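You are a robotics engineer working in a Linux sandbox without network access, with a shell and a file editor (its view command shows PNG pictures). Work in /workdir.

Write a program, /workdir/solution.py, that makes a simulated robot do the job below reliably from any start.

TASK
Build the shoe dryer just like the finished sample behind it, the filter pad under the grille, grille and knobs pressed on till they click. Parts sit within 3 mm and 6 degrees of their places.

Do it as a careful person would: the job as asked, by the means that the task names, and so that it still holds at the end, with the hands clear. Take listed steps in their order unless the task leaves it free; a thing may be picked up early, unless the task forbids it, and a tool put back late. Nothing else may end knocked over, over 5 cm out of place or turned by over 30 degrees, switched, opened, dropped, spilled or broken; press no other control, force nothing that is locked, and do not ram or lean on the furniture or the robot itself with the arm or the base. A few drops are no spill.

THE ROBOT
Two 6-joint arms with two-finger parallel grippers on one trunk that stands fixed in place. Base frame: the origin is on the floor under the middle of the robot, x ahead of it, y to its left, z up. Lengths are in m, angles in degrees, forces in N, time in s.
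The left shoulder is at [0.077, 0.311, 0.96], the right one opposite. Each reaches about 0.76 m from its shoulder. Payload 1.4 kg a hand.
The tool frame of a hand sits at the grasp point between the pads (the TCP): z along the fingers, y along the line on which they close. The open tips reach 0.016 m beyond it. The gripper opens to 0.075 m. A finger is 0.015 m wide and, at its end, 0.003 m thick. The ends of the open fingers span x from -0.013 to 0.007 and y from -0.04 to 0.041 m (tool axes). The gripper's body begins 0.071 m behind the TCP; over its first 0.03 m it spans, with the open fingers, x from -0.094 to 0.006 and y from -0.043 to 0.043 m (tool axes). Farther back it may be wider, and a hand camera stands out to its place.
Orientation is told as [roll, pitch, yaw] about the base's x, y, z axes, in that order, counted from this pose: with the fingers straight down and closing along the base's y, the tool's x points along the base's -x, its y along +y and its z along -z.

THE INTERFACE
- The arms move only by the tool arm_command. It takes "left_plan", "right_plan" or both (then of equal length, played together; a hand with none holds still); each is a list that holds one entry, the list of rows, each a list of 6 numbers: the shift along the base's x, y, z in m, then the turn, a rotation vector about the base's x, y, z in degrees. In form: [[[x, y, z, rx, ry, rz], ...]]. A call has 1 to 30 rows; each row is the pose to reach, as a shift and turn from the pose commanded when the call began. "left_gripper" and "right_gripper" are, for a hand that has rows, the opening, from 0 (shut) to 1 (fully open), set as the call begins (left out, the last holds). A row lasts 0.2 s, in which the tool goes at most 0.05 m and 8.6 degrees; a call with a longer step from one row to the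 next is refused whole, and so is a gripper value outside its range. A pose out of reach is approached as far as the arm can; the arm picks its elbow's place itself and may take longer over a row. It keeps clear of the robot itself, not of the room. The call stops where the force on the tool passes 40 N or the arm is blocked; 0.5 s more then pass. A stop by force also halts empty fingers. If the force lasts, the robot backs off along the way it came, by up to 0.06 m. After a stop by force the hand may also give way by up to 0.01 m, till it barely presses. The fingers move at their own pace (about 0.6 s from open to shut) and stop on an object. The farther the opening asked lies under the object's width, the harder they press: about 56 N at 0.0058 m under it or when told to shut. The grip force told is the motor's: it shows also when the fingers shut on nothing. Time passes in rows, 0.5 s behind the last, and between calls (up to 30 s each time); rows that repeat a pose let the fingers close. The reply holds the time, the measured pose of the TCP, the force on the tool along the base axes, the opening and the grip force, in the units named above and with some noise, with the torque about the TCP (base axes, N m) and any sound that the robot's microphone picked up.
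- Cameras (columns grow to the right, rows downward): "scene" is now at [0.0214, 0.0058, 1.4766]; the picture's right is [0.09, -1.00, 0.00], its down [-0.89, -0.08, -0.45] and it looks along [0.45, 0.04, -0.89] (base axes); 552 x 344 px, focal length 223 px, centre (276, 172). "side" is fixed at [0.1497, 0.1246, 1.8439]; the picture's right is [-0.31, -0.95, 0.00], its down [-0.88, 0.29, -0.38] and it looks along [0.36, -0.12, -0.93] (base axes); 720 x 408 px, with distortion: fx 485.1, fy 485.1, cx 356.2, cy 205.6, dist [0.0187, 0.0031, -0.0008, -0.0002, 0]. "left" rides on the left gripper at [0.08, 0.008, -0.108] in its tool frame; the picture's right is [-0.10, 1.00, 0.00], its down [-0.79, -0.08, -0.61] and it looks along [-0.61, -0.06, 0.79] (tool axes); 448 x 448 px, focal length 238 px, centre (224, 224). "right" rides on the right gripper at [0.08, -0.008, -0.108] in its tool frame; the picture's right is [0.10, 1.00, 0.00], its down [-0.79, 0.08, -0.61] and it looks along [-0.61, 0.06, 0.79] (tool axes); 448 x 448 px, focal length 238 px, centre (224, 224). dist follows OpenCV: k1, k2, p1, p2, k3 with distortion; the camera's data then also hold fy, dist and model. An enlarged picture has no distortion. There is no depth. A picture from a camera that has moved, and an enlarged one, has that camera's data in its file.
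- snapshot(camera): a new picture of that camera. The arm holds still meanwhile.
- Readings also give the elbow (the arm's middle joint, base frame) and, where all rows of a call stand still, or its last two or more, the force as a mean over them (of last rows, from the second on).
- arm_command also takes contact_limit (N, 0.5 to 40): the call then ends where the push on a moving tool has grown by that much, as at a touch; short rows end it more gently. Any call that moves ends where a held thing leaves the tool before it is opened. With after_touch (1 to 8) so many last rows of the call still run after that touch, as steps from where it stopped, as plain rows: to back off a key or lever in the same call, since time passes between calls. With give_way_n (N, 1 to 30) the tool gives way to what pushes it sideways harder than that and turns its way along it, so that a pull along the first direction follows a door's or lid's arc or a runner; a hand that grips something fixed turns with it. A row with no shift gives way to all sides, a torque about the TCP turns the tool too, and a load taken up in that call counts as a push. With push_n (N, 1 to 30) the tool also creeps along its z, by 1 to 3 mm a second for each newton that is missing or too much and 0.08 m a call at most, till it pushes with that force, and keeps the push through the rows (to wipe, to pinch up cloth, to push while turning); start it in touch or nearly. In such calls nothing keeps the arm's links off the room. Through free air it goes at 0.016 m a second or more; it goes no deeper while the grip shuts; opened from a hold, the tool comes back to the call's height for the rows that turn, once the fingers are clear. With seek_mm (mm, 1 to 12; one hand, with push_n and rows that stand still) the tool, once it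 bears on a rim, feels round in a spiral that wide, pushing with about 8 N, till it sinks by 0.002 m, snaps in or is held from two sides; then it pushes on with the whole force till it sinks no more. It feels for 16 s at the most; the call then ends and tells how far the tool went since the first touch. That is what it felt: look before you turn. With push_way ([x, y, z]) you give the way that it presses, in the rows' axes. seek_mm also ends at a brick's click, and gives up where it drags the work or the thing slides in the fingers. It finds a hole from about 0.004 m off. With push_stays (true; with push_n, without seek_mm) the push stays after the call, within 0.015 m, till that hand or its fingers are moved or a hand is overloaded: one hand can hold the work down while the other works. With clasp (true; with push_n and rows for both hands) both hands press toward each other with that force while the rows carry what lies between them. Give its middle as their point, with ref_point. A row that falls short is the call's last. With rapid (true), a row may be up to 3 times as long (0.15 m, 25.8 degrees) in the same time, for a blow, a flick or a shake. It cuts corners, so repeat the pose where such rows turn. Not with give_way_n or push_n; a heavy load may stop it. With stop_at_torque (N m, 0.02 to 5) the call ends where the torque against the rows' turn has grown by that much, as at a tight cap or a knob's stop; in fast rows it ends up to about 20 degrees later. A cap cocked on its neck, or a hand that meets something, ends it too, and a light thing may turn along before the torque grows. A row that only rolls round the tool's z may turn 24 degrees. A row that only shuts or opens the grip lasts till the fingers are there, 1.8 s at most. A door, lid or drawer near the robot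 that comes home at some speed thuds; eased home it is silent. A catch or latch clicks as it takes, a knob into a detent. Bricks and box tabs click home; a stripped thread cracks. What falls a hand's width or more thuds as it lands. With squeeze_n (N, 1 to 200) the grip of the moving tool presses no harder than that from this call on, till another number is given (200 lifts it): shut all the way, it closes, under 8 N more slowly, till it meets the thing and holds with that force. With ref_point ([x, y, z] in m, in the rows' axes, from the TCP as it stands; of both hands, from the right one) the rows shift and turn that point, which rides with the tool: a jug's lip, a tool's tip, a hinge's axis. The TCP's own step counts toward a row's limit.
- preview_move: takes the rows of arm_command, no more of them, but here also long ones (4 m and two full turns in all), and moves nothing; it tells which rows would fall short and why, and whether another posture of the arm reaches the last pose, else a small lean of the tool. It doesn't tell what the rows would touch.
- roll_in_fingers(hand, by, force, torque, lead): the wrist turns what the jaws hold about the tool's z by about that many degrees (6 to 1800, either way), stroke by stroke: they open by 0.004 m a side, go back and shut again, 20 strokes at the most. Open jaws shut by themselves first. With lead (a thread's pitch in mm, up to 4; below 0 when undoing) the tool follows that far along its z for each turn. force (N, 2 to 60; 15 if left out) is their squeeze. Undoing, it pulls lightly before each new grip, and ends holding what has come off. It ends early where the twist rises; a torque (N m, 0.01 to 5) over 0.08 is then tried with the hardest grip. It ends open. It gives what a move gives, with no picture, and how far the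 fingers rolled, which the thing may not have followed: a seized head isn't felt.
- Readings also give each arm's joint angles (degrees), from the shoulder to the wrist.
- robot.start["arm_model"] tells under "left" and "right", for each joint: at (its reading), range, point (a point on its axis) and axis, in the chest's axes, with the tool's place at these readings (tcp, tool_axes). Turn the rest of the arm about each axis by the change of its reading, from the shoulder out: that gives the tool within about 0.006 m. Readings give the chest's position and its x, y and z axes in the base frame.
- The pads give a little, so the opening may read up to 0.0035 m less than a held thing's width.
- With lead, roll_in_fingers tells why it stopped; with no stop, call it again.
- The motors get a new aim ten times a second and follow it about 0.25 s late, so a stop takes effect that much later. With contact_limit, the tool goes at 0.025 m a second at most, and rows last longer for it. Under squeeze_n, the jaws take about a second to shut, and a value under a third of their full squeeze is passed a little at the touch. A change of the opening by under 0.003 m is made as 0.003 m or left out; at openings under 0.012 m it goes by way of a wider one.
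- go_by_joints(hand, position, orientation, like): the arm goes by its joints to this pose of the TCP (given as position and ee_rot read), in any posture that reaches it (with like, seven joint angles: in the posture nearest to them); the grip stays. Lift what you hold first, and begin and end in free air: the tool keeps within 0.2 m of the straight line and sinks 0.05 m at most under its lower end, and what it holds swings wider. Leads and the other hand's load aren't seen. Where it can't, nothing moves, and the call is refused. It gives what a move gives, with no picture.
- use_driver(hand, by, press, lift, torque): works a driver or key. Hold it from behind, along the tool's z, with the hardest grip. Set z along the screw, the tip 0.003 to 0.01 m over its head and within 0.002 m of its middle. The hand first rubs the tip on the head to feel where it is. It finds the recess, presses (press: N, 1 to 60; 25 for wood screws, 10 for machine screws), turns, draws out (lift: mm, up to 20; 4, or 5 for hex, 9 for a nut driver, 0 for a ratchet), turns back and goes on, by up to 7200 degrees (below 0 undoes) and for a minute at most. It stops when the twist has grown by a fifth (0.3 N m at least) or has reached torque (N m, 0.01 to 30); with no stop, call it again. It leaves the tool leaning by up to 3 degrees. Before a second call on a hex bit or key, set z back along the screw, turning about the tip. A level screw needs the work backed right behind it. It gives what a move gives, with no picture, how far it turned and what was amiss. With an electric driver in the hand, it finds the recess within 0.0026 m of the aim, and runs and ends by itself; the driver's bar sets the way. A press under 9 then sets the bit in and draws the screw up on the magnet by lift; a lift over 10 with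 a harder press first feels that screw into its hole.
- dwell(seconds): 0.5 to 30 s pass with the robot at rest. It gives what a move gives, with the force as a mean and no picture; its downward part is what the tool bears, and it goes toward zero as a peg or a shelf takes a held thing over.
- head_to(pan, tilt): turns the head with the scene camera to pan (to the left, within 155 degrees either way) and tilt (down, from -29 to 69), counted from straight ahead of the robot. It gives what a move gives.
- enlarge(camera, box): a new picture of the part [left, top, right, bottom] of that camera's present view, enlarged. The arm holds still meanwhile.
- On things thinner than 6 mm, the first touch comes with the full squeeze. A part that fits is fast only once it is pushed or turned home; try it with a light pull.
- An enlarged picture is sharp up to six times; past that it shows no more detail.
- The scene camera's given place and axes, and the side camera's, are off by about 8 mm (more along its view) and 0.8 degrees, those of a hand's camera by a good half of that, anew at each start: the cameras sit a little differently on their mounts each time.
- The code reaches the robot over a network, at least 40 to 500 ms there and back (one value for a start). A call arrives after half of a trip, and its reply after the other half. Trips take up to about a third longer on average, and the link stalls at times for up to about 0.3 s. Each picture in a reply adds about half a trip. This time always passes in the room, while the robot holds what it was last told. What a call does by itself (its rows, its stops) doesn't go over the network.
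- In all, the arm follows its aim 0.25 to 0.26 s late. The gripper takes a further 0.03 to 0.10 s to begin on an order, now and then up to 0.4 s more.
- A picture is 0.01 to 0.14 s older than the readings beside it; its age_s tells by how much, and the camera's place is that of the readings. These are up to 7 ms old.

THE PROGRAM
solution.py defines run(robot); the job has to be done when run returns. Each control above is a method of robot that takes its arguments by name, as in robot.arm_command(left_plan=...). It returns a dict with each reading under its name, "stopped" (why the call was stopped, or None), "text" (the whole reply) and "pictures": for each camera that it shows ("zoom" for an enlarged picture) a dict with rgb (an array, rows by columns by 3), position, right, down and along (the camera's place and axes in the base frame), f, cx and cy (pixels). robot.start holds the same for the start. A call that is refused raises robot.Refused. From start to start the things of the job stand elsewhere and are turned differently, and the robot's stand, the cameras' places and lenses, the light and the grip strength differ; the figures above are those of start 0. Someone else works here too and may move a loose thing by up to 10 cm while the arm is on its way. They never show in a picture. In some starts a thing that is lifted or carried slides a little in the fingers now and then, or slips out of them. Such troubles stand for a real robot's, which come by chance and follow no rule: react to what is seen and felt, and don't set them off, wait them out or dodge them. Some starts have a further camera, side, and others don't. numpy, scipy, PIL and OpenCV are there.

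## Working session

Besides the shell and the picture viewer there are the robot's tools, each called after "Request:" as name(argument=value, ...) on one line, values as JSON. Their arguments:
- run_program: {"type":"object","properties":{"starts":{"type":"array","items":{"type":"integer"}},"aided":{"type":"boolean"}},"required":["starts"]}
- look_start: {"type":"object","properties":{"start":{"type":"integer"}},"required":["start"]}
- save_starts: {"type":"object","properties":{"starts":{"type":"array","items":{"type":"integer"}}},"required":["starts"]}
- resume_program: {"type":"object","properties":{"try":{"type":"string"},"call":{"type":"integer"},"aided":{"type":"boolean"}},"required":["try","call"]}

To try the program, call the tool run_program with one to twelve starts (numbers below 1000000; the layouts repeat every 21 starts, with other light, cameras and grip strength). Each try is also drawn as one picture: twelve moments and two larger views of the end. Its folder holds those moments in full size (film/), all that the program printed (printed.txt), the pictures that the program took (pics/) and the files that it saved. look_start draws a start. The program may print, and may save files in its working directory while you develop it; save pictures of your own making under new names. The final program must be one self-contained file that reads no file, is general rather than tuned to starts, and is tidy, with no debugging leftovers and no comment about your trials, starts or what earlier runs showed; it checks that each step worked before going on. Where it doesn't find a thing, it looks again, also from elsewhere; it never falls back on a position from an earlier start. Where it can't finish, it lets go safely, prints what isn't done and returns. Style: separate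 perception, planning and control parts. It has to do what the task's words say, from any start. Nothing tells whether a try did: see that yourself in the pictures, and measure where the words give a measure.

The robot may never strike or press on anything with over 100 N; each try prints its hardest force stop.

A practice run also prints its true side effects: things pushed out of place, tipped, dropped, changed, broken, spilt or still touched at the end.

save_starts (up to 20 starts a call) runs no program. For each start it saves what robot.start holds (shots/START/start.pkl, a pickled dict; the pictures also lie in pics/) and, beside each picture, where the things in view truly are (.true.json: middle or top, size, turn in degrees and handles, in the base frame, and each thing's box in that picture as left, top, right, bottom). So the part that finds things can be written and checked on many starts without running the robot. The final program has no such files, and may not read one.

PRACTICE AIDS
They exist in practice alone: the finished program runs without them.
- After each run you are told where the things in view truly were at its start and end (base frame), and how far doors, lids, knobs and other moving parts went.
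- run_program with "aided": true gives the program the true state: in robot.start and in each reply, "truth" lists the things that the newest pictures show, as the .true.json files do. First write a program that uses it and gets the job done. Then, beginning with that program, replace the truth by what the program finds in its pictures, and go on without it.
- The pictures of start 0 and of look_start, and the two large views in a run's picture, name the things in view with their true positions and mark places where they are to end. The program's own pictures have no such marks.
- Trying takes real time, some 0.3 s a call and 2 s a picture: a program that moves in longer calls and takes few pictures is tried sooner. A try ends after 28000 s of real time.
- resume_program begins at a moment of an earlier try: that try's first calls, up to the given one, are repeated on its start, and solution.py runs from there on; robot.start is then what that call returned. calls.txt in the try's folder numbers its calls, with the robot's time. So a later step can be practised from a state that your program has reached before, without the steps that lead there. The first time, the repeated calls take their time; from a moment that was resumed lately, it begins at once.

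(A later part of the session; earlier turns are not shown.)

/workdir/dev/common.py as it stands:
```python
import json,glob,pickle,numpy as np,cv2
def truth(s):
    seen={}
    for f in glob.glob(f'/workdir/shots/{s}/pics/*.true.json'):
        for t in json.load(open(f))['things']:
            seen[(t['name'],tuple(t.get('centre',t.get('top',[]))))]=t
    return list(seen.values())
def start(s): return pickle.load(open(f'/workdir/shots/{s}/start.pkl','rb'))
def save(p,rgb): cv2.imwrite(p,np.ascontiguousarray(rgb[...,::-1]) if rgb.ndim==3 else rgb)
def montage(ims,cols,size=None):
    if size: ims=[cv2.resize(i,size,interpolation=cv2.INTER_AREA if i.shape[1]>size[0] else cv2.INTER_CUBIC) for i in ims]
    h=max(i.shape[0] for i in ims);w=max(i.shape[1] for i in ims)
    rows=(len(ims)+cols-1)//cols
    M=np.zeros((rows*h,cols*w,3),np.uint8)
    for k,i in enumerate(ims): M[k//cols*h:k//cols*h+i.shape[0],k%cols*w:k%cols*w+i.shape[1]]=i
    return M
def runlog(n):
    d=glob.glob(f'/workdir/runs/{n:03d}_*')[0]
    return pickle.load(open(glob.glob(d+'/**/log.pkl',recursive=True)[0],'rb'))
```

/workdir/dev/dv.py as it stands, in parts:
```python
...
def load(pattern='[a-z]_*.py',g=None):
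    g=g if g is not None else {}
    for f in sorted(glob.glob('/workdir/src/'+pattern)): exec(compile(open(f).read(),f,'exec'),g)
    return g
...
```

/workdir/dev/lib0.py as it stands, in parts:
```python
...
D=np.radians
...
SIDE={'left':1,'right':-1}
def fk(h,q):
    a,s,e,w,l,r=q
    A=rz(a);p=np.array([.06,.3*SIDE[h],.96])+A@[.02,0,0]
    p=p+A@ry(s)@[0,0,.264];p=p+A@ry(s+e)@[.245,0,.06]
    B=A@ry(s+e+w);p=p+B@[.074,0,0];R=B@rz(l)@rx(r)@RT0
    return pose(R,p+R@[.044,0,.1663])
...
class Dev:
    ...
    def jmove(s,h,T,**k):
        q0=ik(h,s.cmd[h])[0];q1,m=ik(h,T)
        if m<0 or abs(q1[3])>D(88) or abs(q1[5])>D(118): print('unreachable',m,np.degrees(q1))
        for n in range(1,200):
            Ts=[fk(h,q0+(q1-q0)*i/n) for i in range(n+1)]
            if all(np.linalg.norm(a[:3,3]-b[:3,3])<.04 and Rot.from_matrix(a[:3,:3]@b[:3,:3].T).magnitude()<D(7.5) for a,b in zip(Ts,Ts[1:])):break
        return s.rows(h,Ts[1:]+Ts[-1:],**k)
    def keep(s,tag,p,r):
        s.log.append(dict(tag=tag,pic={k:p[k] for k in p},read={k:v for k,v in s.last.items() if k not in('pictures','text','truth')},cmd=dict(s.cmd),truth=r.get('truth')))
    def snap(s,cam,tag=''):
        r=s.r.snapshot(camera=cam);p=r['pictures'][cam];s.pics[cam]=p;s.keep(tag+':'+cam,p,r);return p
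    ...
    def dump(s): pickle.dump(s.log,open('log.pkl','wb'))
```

View /workdir/v/a.png

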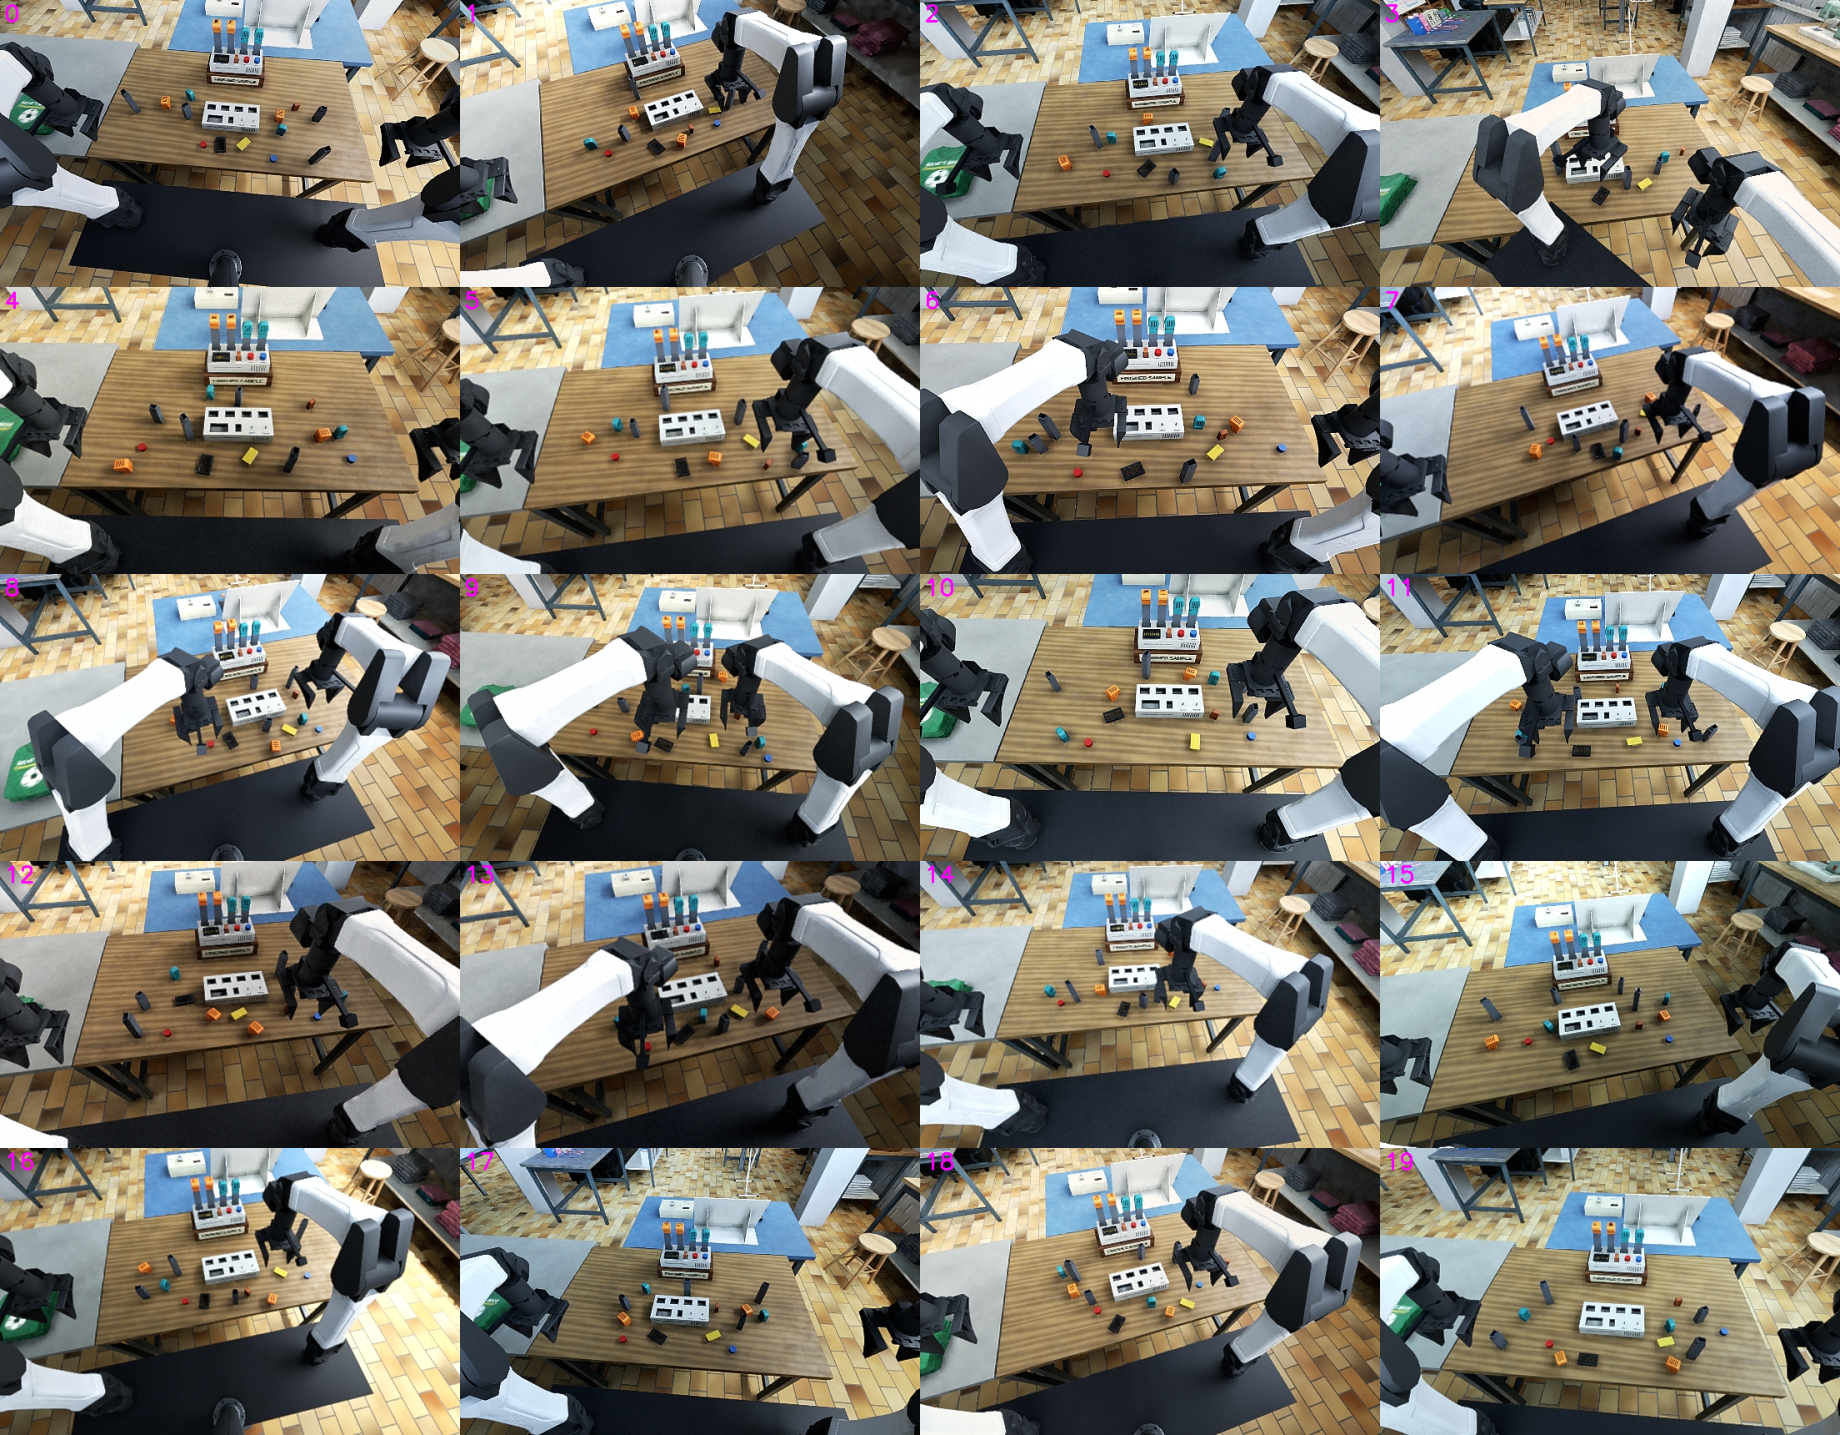

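View /workdir/v/b.png

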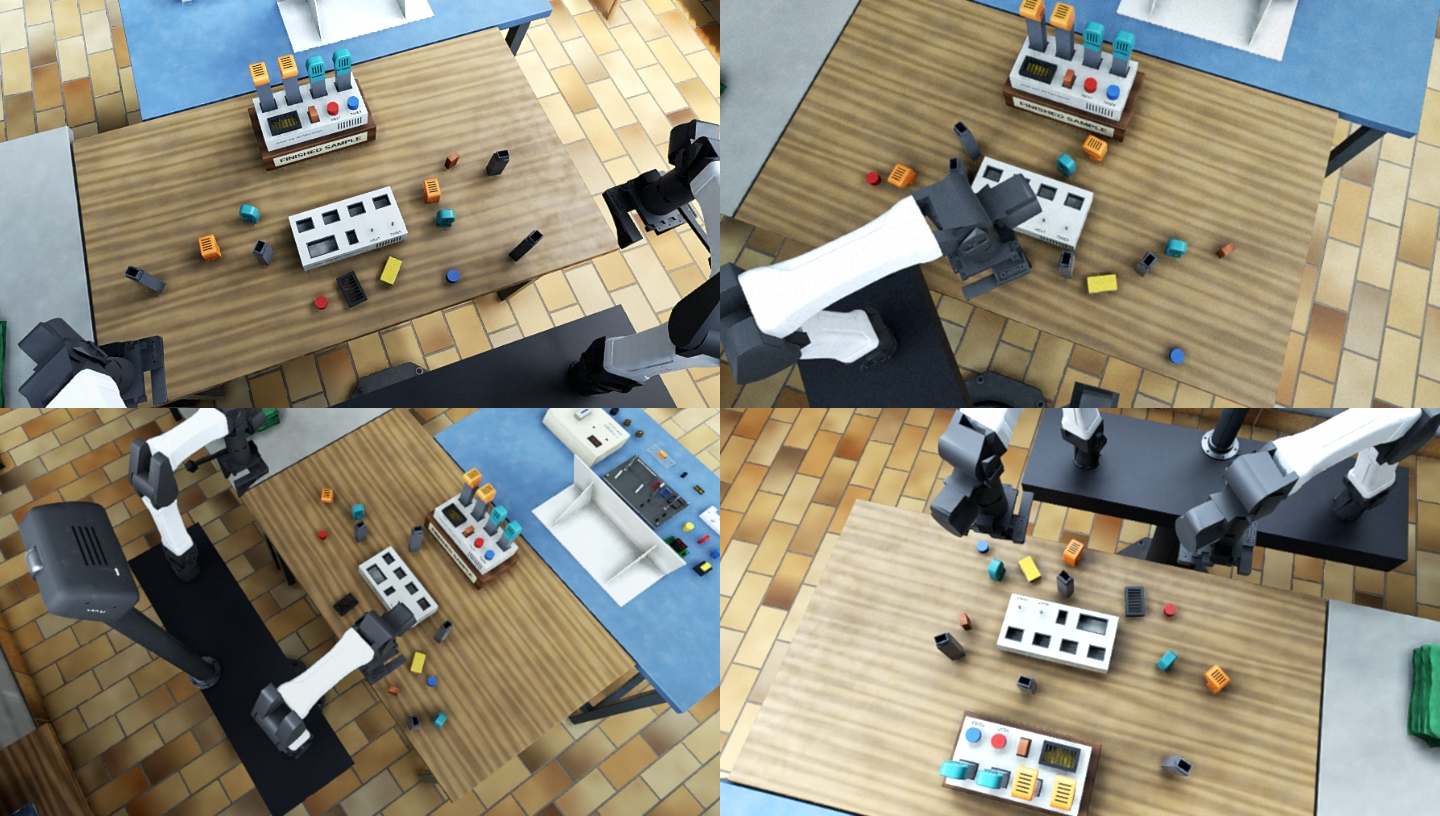

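```bash
cd /workdir/dev; python -c "
from common import *
for s in range(20):
    st=start(s);print(s,st['chest position'],st['head pan, tilt'],st['left_position'],st['right_position'],st['left_ee_rot'],st['right_joint angles'],st['pictures']['scene']['f'])
" | cut -c1-220
cat > e8.py <<'E'
def run(robot):
    d=Dev(robot)
    for h,k in SIDE.items(): d.jmove(h,fk(h,D([105*k,-10,10,80,0,0])))
    C=np.mean([t['centre'] for t in robot.start['truth']],0)
    d.snap('scene','first')
    r=robot.head_to(pan=float(np.degrees(np.arctan2(C[1],C[0]))),tilt=54.);print(list(r),r.get('pictures',{}).keys())
    d.snap('scene','wide')
    for j in range(3):
        for i in range(3):
            r=robot.enlarge(camera='scene',box=[184*i,344/3*j,184*(i+1),344/3*(j+1)]);d.keep(f'tile{j}{i}',r['pictures']['zoom'],r)
    d.dump()
E
cat lib0.py e8.py > ../solution.py
```

```text
0 [-0.0001, 0.0, 0.96] [4.9, 63.2] [0.2659, 0.4619, 0.9745] [0.2598, -0.4666, 0.9733] [0.8, -0.2, 0.2] [-33.9, 4.7, 0.0, 101.3, 73.6, 90.8, -33.7] 222.6
1 [0.0, 0.0001, 0.9599] [-23.2, 62.0] [0.2982, 0.4022, 0.9702] [0.3516, -0.3196, 0.9751] [0.6, 0.0, 0.3] [-3.4, 13.7, 0.0, 90.2, 75.8, 89.8, -3.7] 225.7
2 [0.0001, -0.0002, 0.9599] [-7.0, 57.7] [0.3046, 0.3843, 0.9731] [0.2928, -0.3007, 0.9749] [0.7, 0.4, 0.1] [-0.2, 0.7, 0.0, 104.9, 74.1, 89.7, -0.7] 235.4
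3 [-0.0, -0.0, 0.9601] [38.2, 45.5] [0.2698, 0.3271, 1.0054] [0.2725, 0.0167, 0.9752] [-0.2, 0.0, -0.5] [51.1, 31.3, 0.0, 65.7, 83.0, 90.2, 50.8] 243.2
4 [0.0, -0.0001, 0.9597] [0.7, 57.2] [0.2842, 0.4291, 0.9719] [0.2359, -0.4944, 0.9741] [0.7, -0.1, 0.2] [-41.2, 4.3, 0.0, 101.5, 73.8, 90.5, -41.2] 281.1
5 [0.0, -0.0001, 0.9602] [-6.4, 54.9] [0.3001, 0.3973, 0.9936] [0.2966, -0.2589, 1.0245] [0.5, 0.3, 0.0] [8.2, 3.4, 0.0, 91.0, 85.9, 89.8, 8.2] 266.8
6 [0.0001, -0.0001, 0.96] [-2.4, 57.7] [0.3179, 0.0999, 0.9755] [0.2468, -0.4799, 0.9733] [-0.3, -0.1, -0.2] [-37.6, 4.0, 0.0, 101.9, 73.6, 90.6, -37.6] 281.7
7 [0.0001, -0.0, 0.9599] [-19.9, 54.1] [0.314, 0.3534, 0.9743] [0.2954, -0.31, 0.975] [0.2, 0.3, 0.1] [-2.2, 1.5, 0.0, 104.2, 74.2, 89.6, -2.7] 247.8
8 [-0.0003, -0.0002, 0.96] [-15.0, 58.7] [0.2717, -0.0122, 0.9759] [0.2995, -0.4206, 0.9755] [-0.3, 0.2, -0.3] [-22.8, 7.3, 0.0, 97.8, 74.3, 90.5, -22.6] 224.9
9 [-0.0001, -0.0002, 0.9599] [4.7, 57.4] [0.2558, 0.0982, 1.0302] [0.3153, -0.1094, 0.9758] [-0.1, -0.4, -0.1] [32.3, 17.8, 0.0, 84.9, 76.8, 89.6, 32.2] 229.0
10 [0.0, -0.0, 0.96] [0.8, 58.9] [0.2965, 0.41, 1.0005] [0.313, -0.2401, 1.0227] [0.8, -0.2, 0.2] [11.3, 7.3, 0.0, 87.0, 85.6, 89.7, 11.2] 266.9
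11 [-0.0001, 0.0, 0.9598] [-2.3, 54.9] [0.3052, 0.133, 1.0151] [0.3403, -0.2002, 0.975] [-0.2, 0.1, -0.2] [17.0, 14.6, 0.0, 89.1, 76.1, 89.9, 17.0] 241.9
12 [0.0001, 0.0001, 0.9599] [-7.5, 54.8] [0.2936, 0.411, 0.9706] [0.3078, -0.2459, 1.0276] [0.5, 0.3, -0.1] [10.4, 6.4, 0.0, 87.0, 86.8, 89.8, 10.4] 265.9
13 [0.0002, -0.0002, 0.96] [-15.6, 54.7] [0.2737, 0.0009, 0.9763] [0.3063, -0.3093, 0.9997] [-0.1, -0.3, -0.2] [-2.0, 4.0, 0.0, 96.0, 80.0, 89.7, -2.4] 273.8
14 [0.0001, 0.0001, 0.9601] [-5.9, 58.8] [0.2728, 0.4519, 0.9954] [0.3056, -0.1357, 1.0027] [0.7, -0.1, 0.3] [29.7, 13.5, 0.0, 84.2, 82.1, 90.2, 29.5] 225.2
15 [-0.0001, 0.0001, 0.9599] [-10.8, 52.2] [0.2738, 0.4457, 0.9728] [0.2495, -0.478, 0.9746] [0.8, -0.3, 0.3] [-37.0, 4.2, 0.0, 101.5, 73.7, 90.7, -36.9] 242.2
16 [-0.0001, 0.0, 0.9601] [-12.1, 62.4] [0.2887, 0.4179, 1.0013] [0.3601, -0.2523, 0.975] [0.6, 0.2, 0.2] [7.8, 16.5, 0.0, 86.8, 76.7, 89.7, 7.7] 221.1
17 [0.0, -0.0001, 0.96] [4.3, 50.5] [0.2643, 0.4637, 0.9732] [0.2604, -0.4618, 1.0217] [0.7, -0.1, 0.1] [-33.2, 4.8, 0.0, 90.1, 84.6, 90.6, -33.0] 225.8
18 [-0.0, -0.0001, 0.9601] [-16.6, 57.7] [0.2958, 0.4078, 1.0072] [0.2901, -0.2674, 1.0018] [0.5, 0.1, 0.1] [6.6, 0.7, 0.0, 98.9, 80.1, 89.7, 6.5] 225.5
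19 [0.0, -0.0001, 0.9599] [3.8, 49.2] [0.2743, 0.4483, 0.9741] [0.2484, -0.4759, 0.9734] [0.7, 0.1, 0.1] [-36.8, 4.1, 0.0, 101.9, 73.9, 90.6, -36.8] 258.9
```

Request:
run_program(starts=[0,3], aided=true)

```text
start 0: the program ran to its end; ended at 14 s after 14 calls; force stops 0; side effects: none; picture: runs/014_start0/film.png
truly, at the start (base frame, m): long duct middle [0.531, 0.485, 0.807], turned 52.0 degrees; long duct middle [0.343, -0.328, 0.807], turned -67.0 degrees; short duct middle [0.517, 0.231, 0.787], turned -39.0 degrees; short duct middle [0.558, -0.366, 0.787], turned 82.0 degrees; shoe nozzle middle [0.549, -0.191, 0.763], turned 82.0 degrees; shoe nozzle middle [0.576, 0.348, 0.763], turned 89.0 degrees; mitten nozzle middle [0.627, 0.24, 0.769], turned 59.0 degrees; mitten nozzle middle [0.472, -0.196, 0.769], turned 73.0 degrees; filter pad middle [0.395, -0.033, 0.749], turned -42.0 degrees; cedar block middle [0.61, -0.271, 0.762], turned 17.0 degrees; filter grille middle [0.384, 0.065, 0.746], turned -172.0 degrees; heat knob middle [0.375, 0.139, 0.749], turned -58.0 degrees; timer knob middle [0.339, -0.163, 0.749], turned -98.0 degrees
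truly, at the end (base frame, m): long duct middle [0.531, 0.485, 0.807], turned 52.0 degrees; long duct middle [0.343, -0.328, 0.807], turned -67.0 degrees; short duct middle [0.517, 0.231, 0.787], turned -39.0 degrees; short duct middle [0.558, -0.366, 0.787], turned 82.0 degrees; shoe nozzle middle [0.549, -0.191, 0.763], turned 82.0 degrees; shoe nozzle middle [0.576, 0.348, 0.763], turned 89.0 degrees; mitten nozzle middle [0.627, 0.24, 0.769], turned 59.0 degrees; mitten nozzle middle [0.472, -0.196, 0.769], turned 73.0 degrees; filter pad middle [0.395, -0.033, 0.749], turned -42.0 degrees; cedar block middle [0.61, -0.271, 0.762], turned 17.0 degrees; filter grille middle [0.384, 0.065, 0.746], turned -172.0 degrees; heat knob middle [0.375, 0.139, 0.749], turned -58.0 degrees; timer knob middle [0.339, -0.163, 0.749], turned -98.0 degrees
['stopped', 'text', 't', 'left_position', 'left_ee_rot', 'left_ft_force', 'left_ft_torque', 'left_grip_width', 'left_grip_force', 'left_joint angles', 'left_elbow', 'right_position', 'right_ee_rot', 'right_ft_force', 'right_ft_torque', 'right_grip_width', 'right_grip_force', 'right_joint angles', 'right_elbow', 'chest position', 'chest axes', 'head pan, tilt', 'truth', 'pictures'] dict_keys([])

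start 3: the program ran to its end; ended at 20 s after 14 calls; force stops 0; side effects: none; picture: runs/014_start3/film.png
truly, at the start (base frame, m): long duct middle [0.352, 0.632, 0.807], turned -75.0 degrees; long duct middle [0.431, 0.295, 0.807], turned 52.0 degrees; short duct middle [0.307, 0.584, 0.787], turned -113.0 degrees; short duct middle [0.579, 0.231, 0.787], turned -157.0 degrees; shoe nozzle middle [0.603, 0.516, 0.763], turned -144.0 degrees; shoe nozzle middle [0.189, 0.635, 0.763], turned -51.0 degrees; mitten nozzle middle [0.528, 0.506, 0.769], turned 113.0 degrees; mitten nozzle middle [0.655, 0.237, 0.769], turned -39.0 degrees; filter pad middle [0.485, 0.238, 0.749], turned 161.0 degrees; cedar block middle [0.75, 0.187, 0.762], turned -84.0 degrees; filter grille middle [0.33, 0.353, 0.746], turned -175.0 degrees; heat knob middle [0.129, 0.666, 0.749], turned -23.0 degrees; timer knob middle [0.555, 0.044, 0.749], turned 83.0 degrees; dryer base middle [0.417, 0.46, 0.771], turned -45.0 degrees
truly, at the end (base frame, m): long duct middle [0.352, 0.632, 0.807], turned -75.0 degrees; long duct middle [0.431, 0.295, 0.807], turned 52.0 degrees; short duct middle [0.307, 0.584, 0.787], turned -113.0 degrees; short duct middle [0.579, 0.231, 0.787], turned -157.0 degrees; shoe nozzle middle [0.603, 0.516, 0.763], turned -144.0 degrees; shoe nozzle middle [0.189, 0.635, 0.763], turned -51.0 degrees; mitten nozzle middle [0.528, 0.506, 0.769], turned 113.0 degrees; mitten nozzle middle [0.655, 0.237, 0.769], turned -39.0 degrees; filter pad middle [0.485, 0.238, 0.749], turned 161.0 degrees; cedar block middle [0.75, 0.187, 0.762], turned -84.0 degrees; filter grille middle [0.33, 0.353, 0.746], turned -175.0 degrees;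 heat knob middle [0.129, 0.666, 0.749], turned -23.0 degrees; timer knob middle [0.555, 0.044, 0.749], turned 83.0 degrees
['stopped', 'text', 't', 'left_position', 'left_ee_rot', 'left_ft_force', 'left_ft_torque', 'left_grip_width', 'left_grip_force', 'left_joint angles', 'left_elbow', 'right_position', 'right_ee_rot', 'right_ft_force', 'right_ft_torque', 'right_grip_width', 'right_grip_force', 'right_joint angles', 'right_elbow', 'chest position', 'chest axes', 'head pan, tilt', 'truth', 'pictures'] dict_keys([])
```

```bash
cd /workdir/dev; cat >> common.py <<'E'
def rlog(n,s): return pickle.load(open(f'/workdir/runs/{n:03d}_start{s}/log.pkl','rb'))
E
python -c "
from common import *
ims=[]
for s in (0,3):
    L=rlog(14,s)
    for l in L: p=l['pic'];print(l['tag'],p['rgb'].shape,p['f'],p['cx'],p['cy'],p['position'],p['along'],len(l['truth']))
    ims.append(montage([l['pic']['rgb'] for l in L[2:]],3))
save('/workdir/v/a.png',np.vstack(ims)[:1900])
"
```

```text
first:scene (344, 552, 3) 222.6 276.0 172.0 [0.0214 0.0058 1.4766] [ 0.449   0.0386 -0.8927] 13
wide:scene (344, 552, 3) 222.6 276.0 172.0 [ 3.3400e-02 -5.0000e-04  1.4886e+00] [ 0.5891 -0.0039 -0.808 ] 13
tile00 (344, 552, 3) 667.6 827.8 515.9 [ 3.3400e-02 -5.0000e-04  1.4886e+00] [ 0.5891 -0.0039 -0.808 ] 13
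tile01 (344, 552, 3) 667.6 276.0 515.9 [ 3.3400e-02 -5.0000e-04  1.4886e+00] [ 0.5891 -0.0039 -0.808 ] 13
tile02 (344, 552, 3) 667.6 -275.8 515.9 [ 3.3400e-02 -5.0000e-04  1.4886e+00] [ 0.5891 -0.0039 -0.808 ] 13
tile10 (344, 552, 3) 667.8 828.0 172.0 [ 3.3400e-02 -5.0000e-04  1.4886e+00] [ 0.5891 -0.0039 -0.808 ] 13
tile11 (344, 552, 3) 667.8 276.0 172.0 [ 3.3400e-02 -5.0000e-04  1.4886e+00] [ 0.5891 -0.0039 -0.808 ] 13
tile12 (344, 552, 3) 667.8 -276.0 172.0 [ 3.3400e-02 -5.0000e-04  1.4886e+00] [ 0.5891 -0.0039 -0.808 ] 13
tile20 (344, 552, 3) 667.6 827.8 -171.9 [ 3.3400e-02 -5.0000e-04  1.4886e+00] [ 0.5891 -0.0039 -0.808 ] 13
tile21 (344, 552, 3) 667.6 276.0 -171.9 [ 3.3400e-02 -5.0000e-04  1.4886e+00] [ 0.5891 -0.0039 -0.808 ] 13
tile22 (344, 552, 3) 667.6 -275.8 -171.9 [ 3.3400e-02 -5.0000e-04  1.4886e+00] [ 0.5891 -0.0039 -0.808 ] 13
first:scene (344, 552, 3) 243.2 276.0 172.0 [0.0233 0.0546 1.5008] [ 0.5502  0.4334 -0.7138] 13
wide:scene (344, 552, 3) 243.2 276.0 172.0 [0.0134 0.0524 1.4883] [ 0.4403  0.3882 -0.8096] 13
tile00 (344, 552, 3) 729.3 827.8 515.9 [0.0134 0.0524 1.4883] [ 0.4403  0.3882 -0.8096] 13
tile01 (344, 552, 3) 729.3 276.0 515.9 [0.0134 0.0524 1.4883] [ 0.4403  0.3882 -0.8096] 13
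tile02 (344, 552, 3) 729.3 -275.8 515.9 [0.0134 0.0524 1.4883] [ 0.4403  0.3882 -0.8096] 13
tile10 (344, 552, 3) 729.5 828.0 172.0 [0.0134 0.0524 1.4883] [ 0.4403  0.3882 -0.8096] 13
tile11 (344, 552, 3) 729.5 276.0 172.0 [0.0134 0.0524 1.4883] [ 0.4403  0.3882 -0.8096] 13
tile12 (344, 552, 3) 729.5 -276.0 172.0 [0.0134 0.0524 1.4883] [ 0.4403  0.3882 -0.8096] 13
tile20 (344, 552, 3) 729.3 827.8 -171.9 [0.0134 0.0524 1.4883] [ 0.4403  0.3882 -0.8096] 13
tile21 (344, 552, 3) 729.3 276.0 -171.9 [0.0134 0.0524 1.4883] [ 0.4403  0.3882 -0.8096] 13
tile22 (344, 552, 3) 729.3 -275.8 -171.9 [0.0134 0.0524 1.4883] [ 0.4403  0.3882 -0.8096] 13
```

View /workdir/v/a.png

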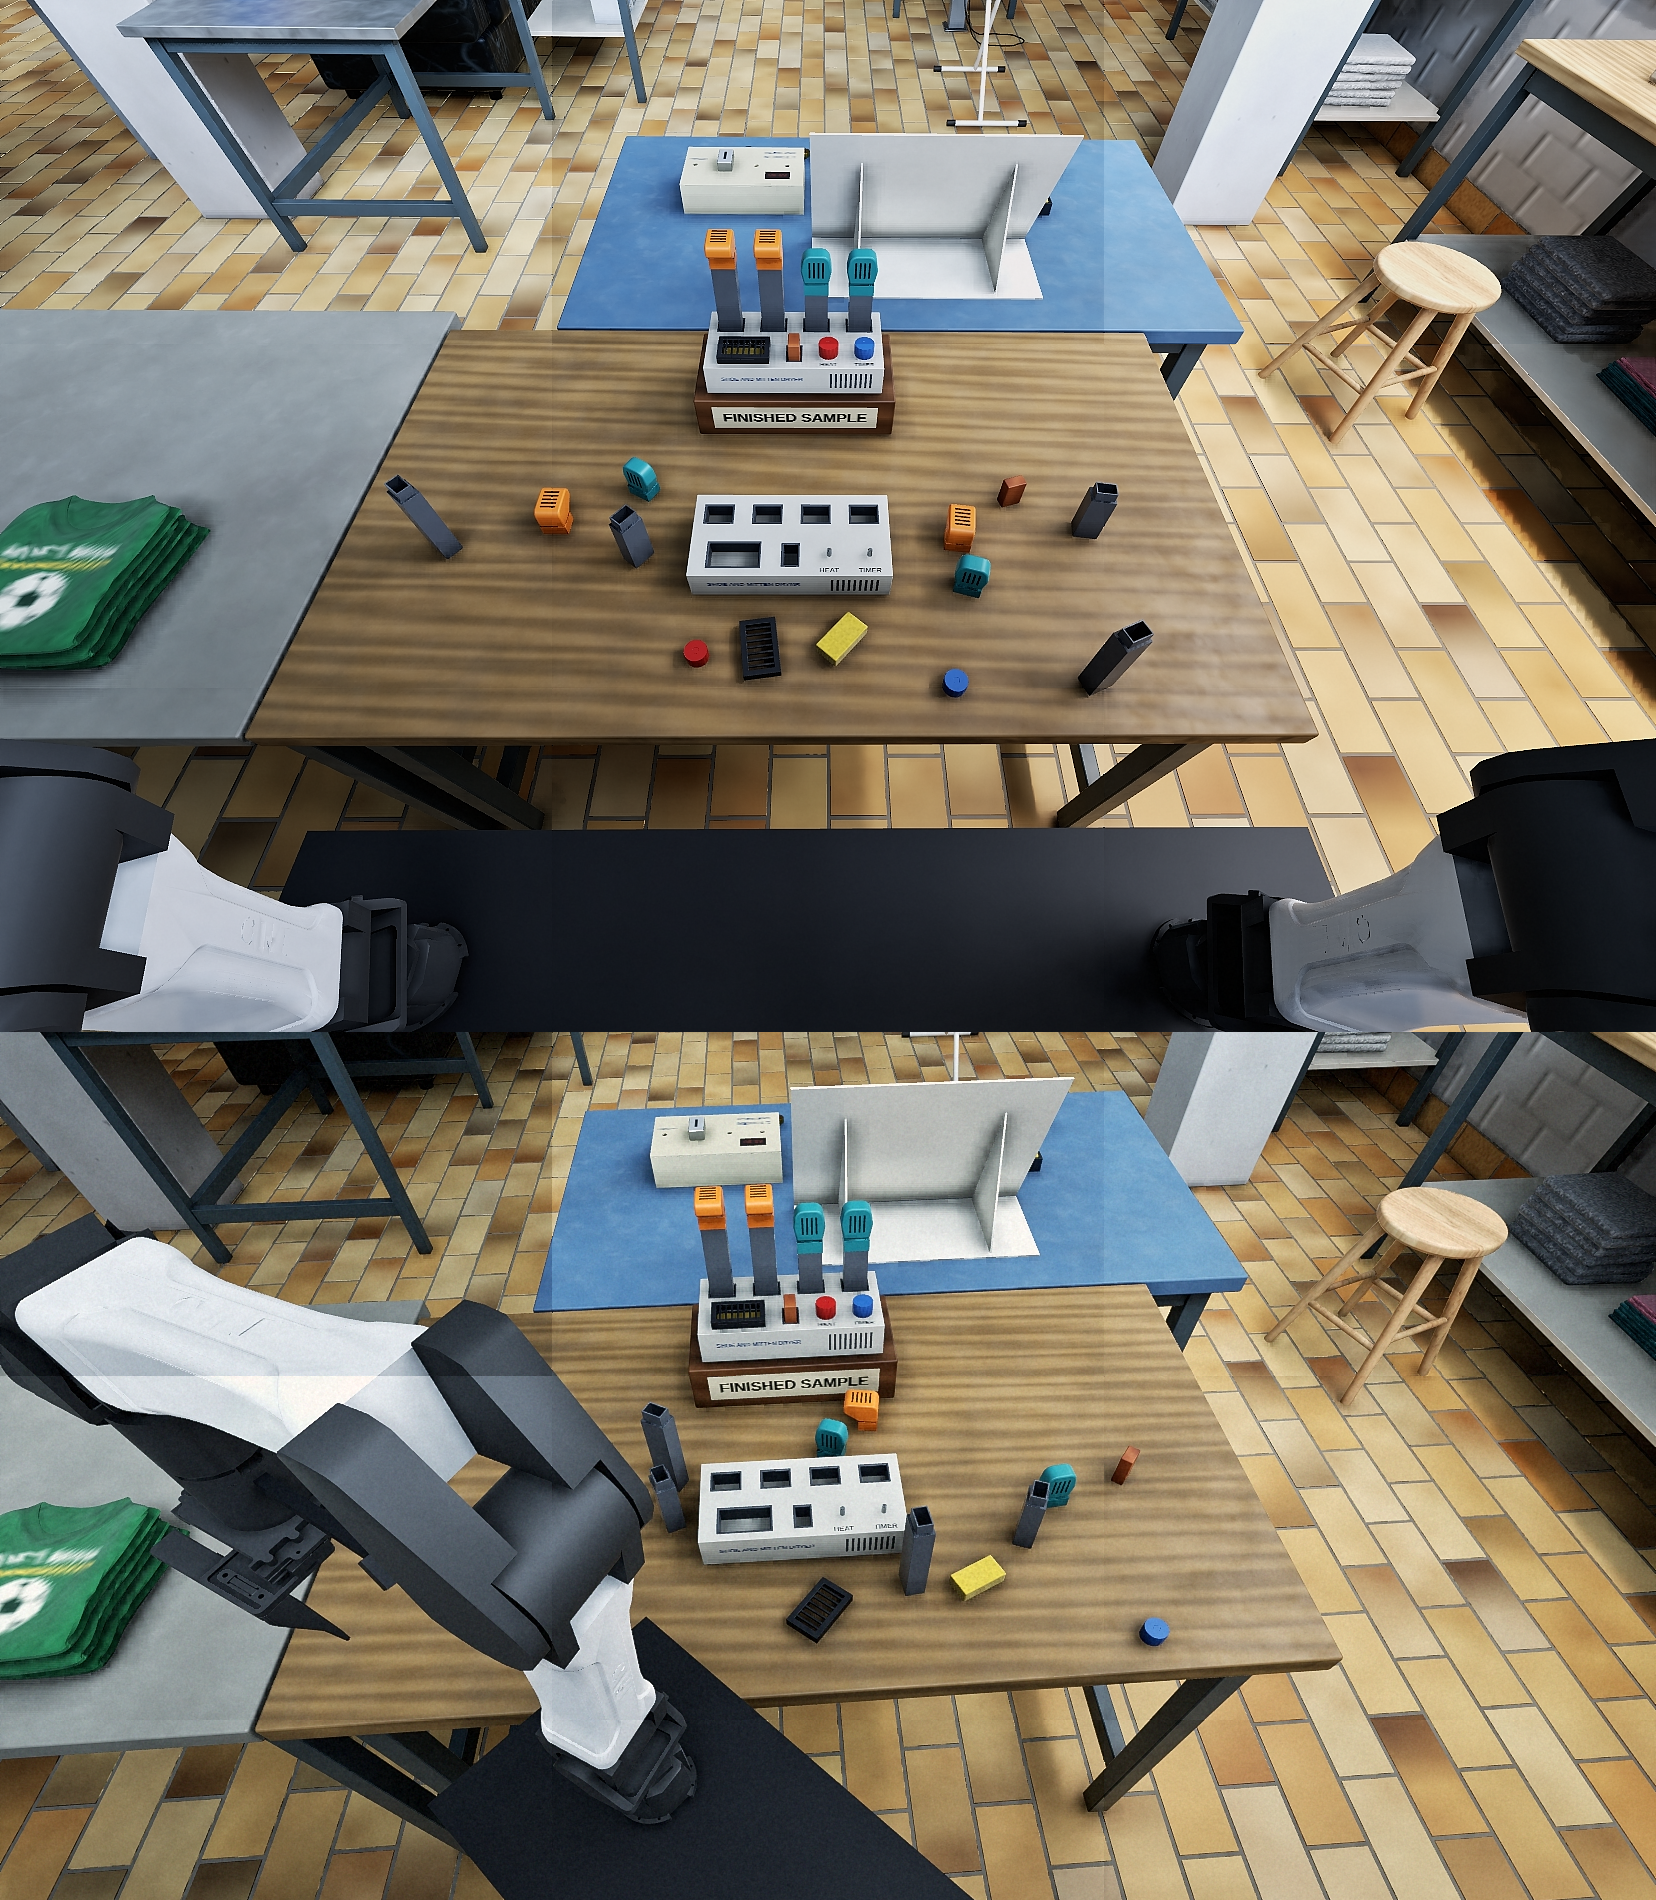

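```bash
cd /workdir/dev; sed -i 's/D(\[105\*k,-10,10,80,0,0\])/D([140*k,5,5,70,0,0])/; s/;print(list(r),r.get(.pictures.,{}).keys())//; s/tilt=54\./tilt=56./' e8.py; cat lib0.py e8.py > ../solution.py; cat e8.py | head -6
```

```text
def run(robot):
    d=Dev(robot)
    for h,k in SIDE.items(): d.jmove(h,fk(h,D([140*k,5,5,70,0,0])))
    C=np.mean([t['centre'] for t in robot.start['truth']],0)
    d.snap('scene','first')
    r=robot.head_to(pan=float(np.degrees(np.arctan2(C[1],C[0]))),tilt=56.)
```

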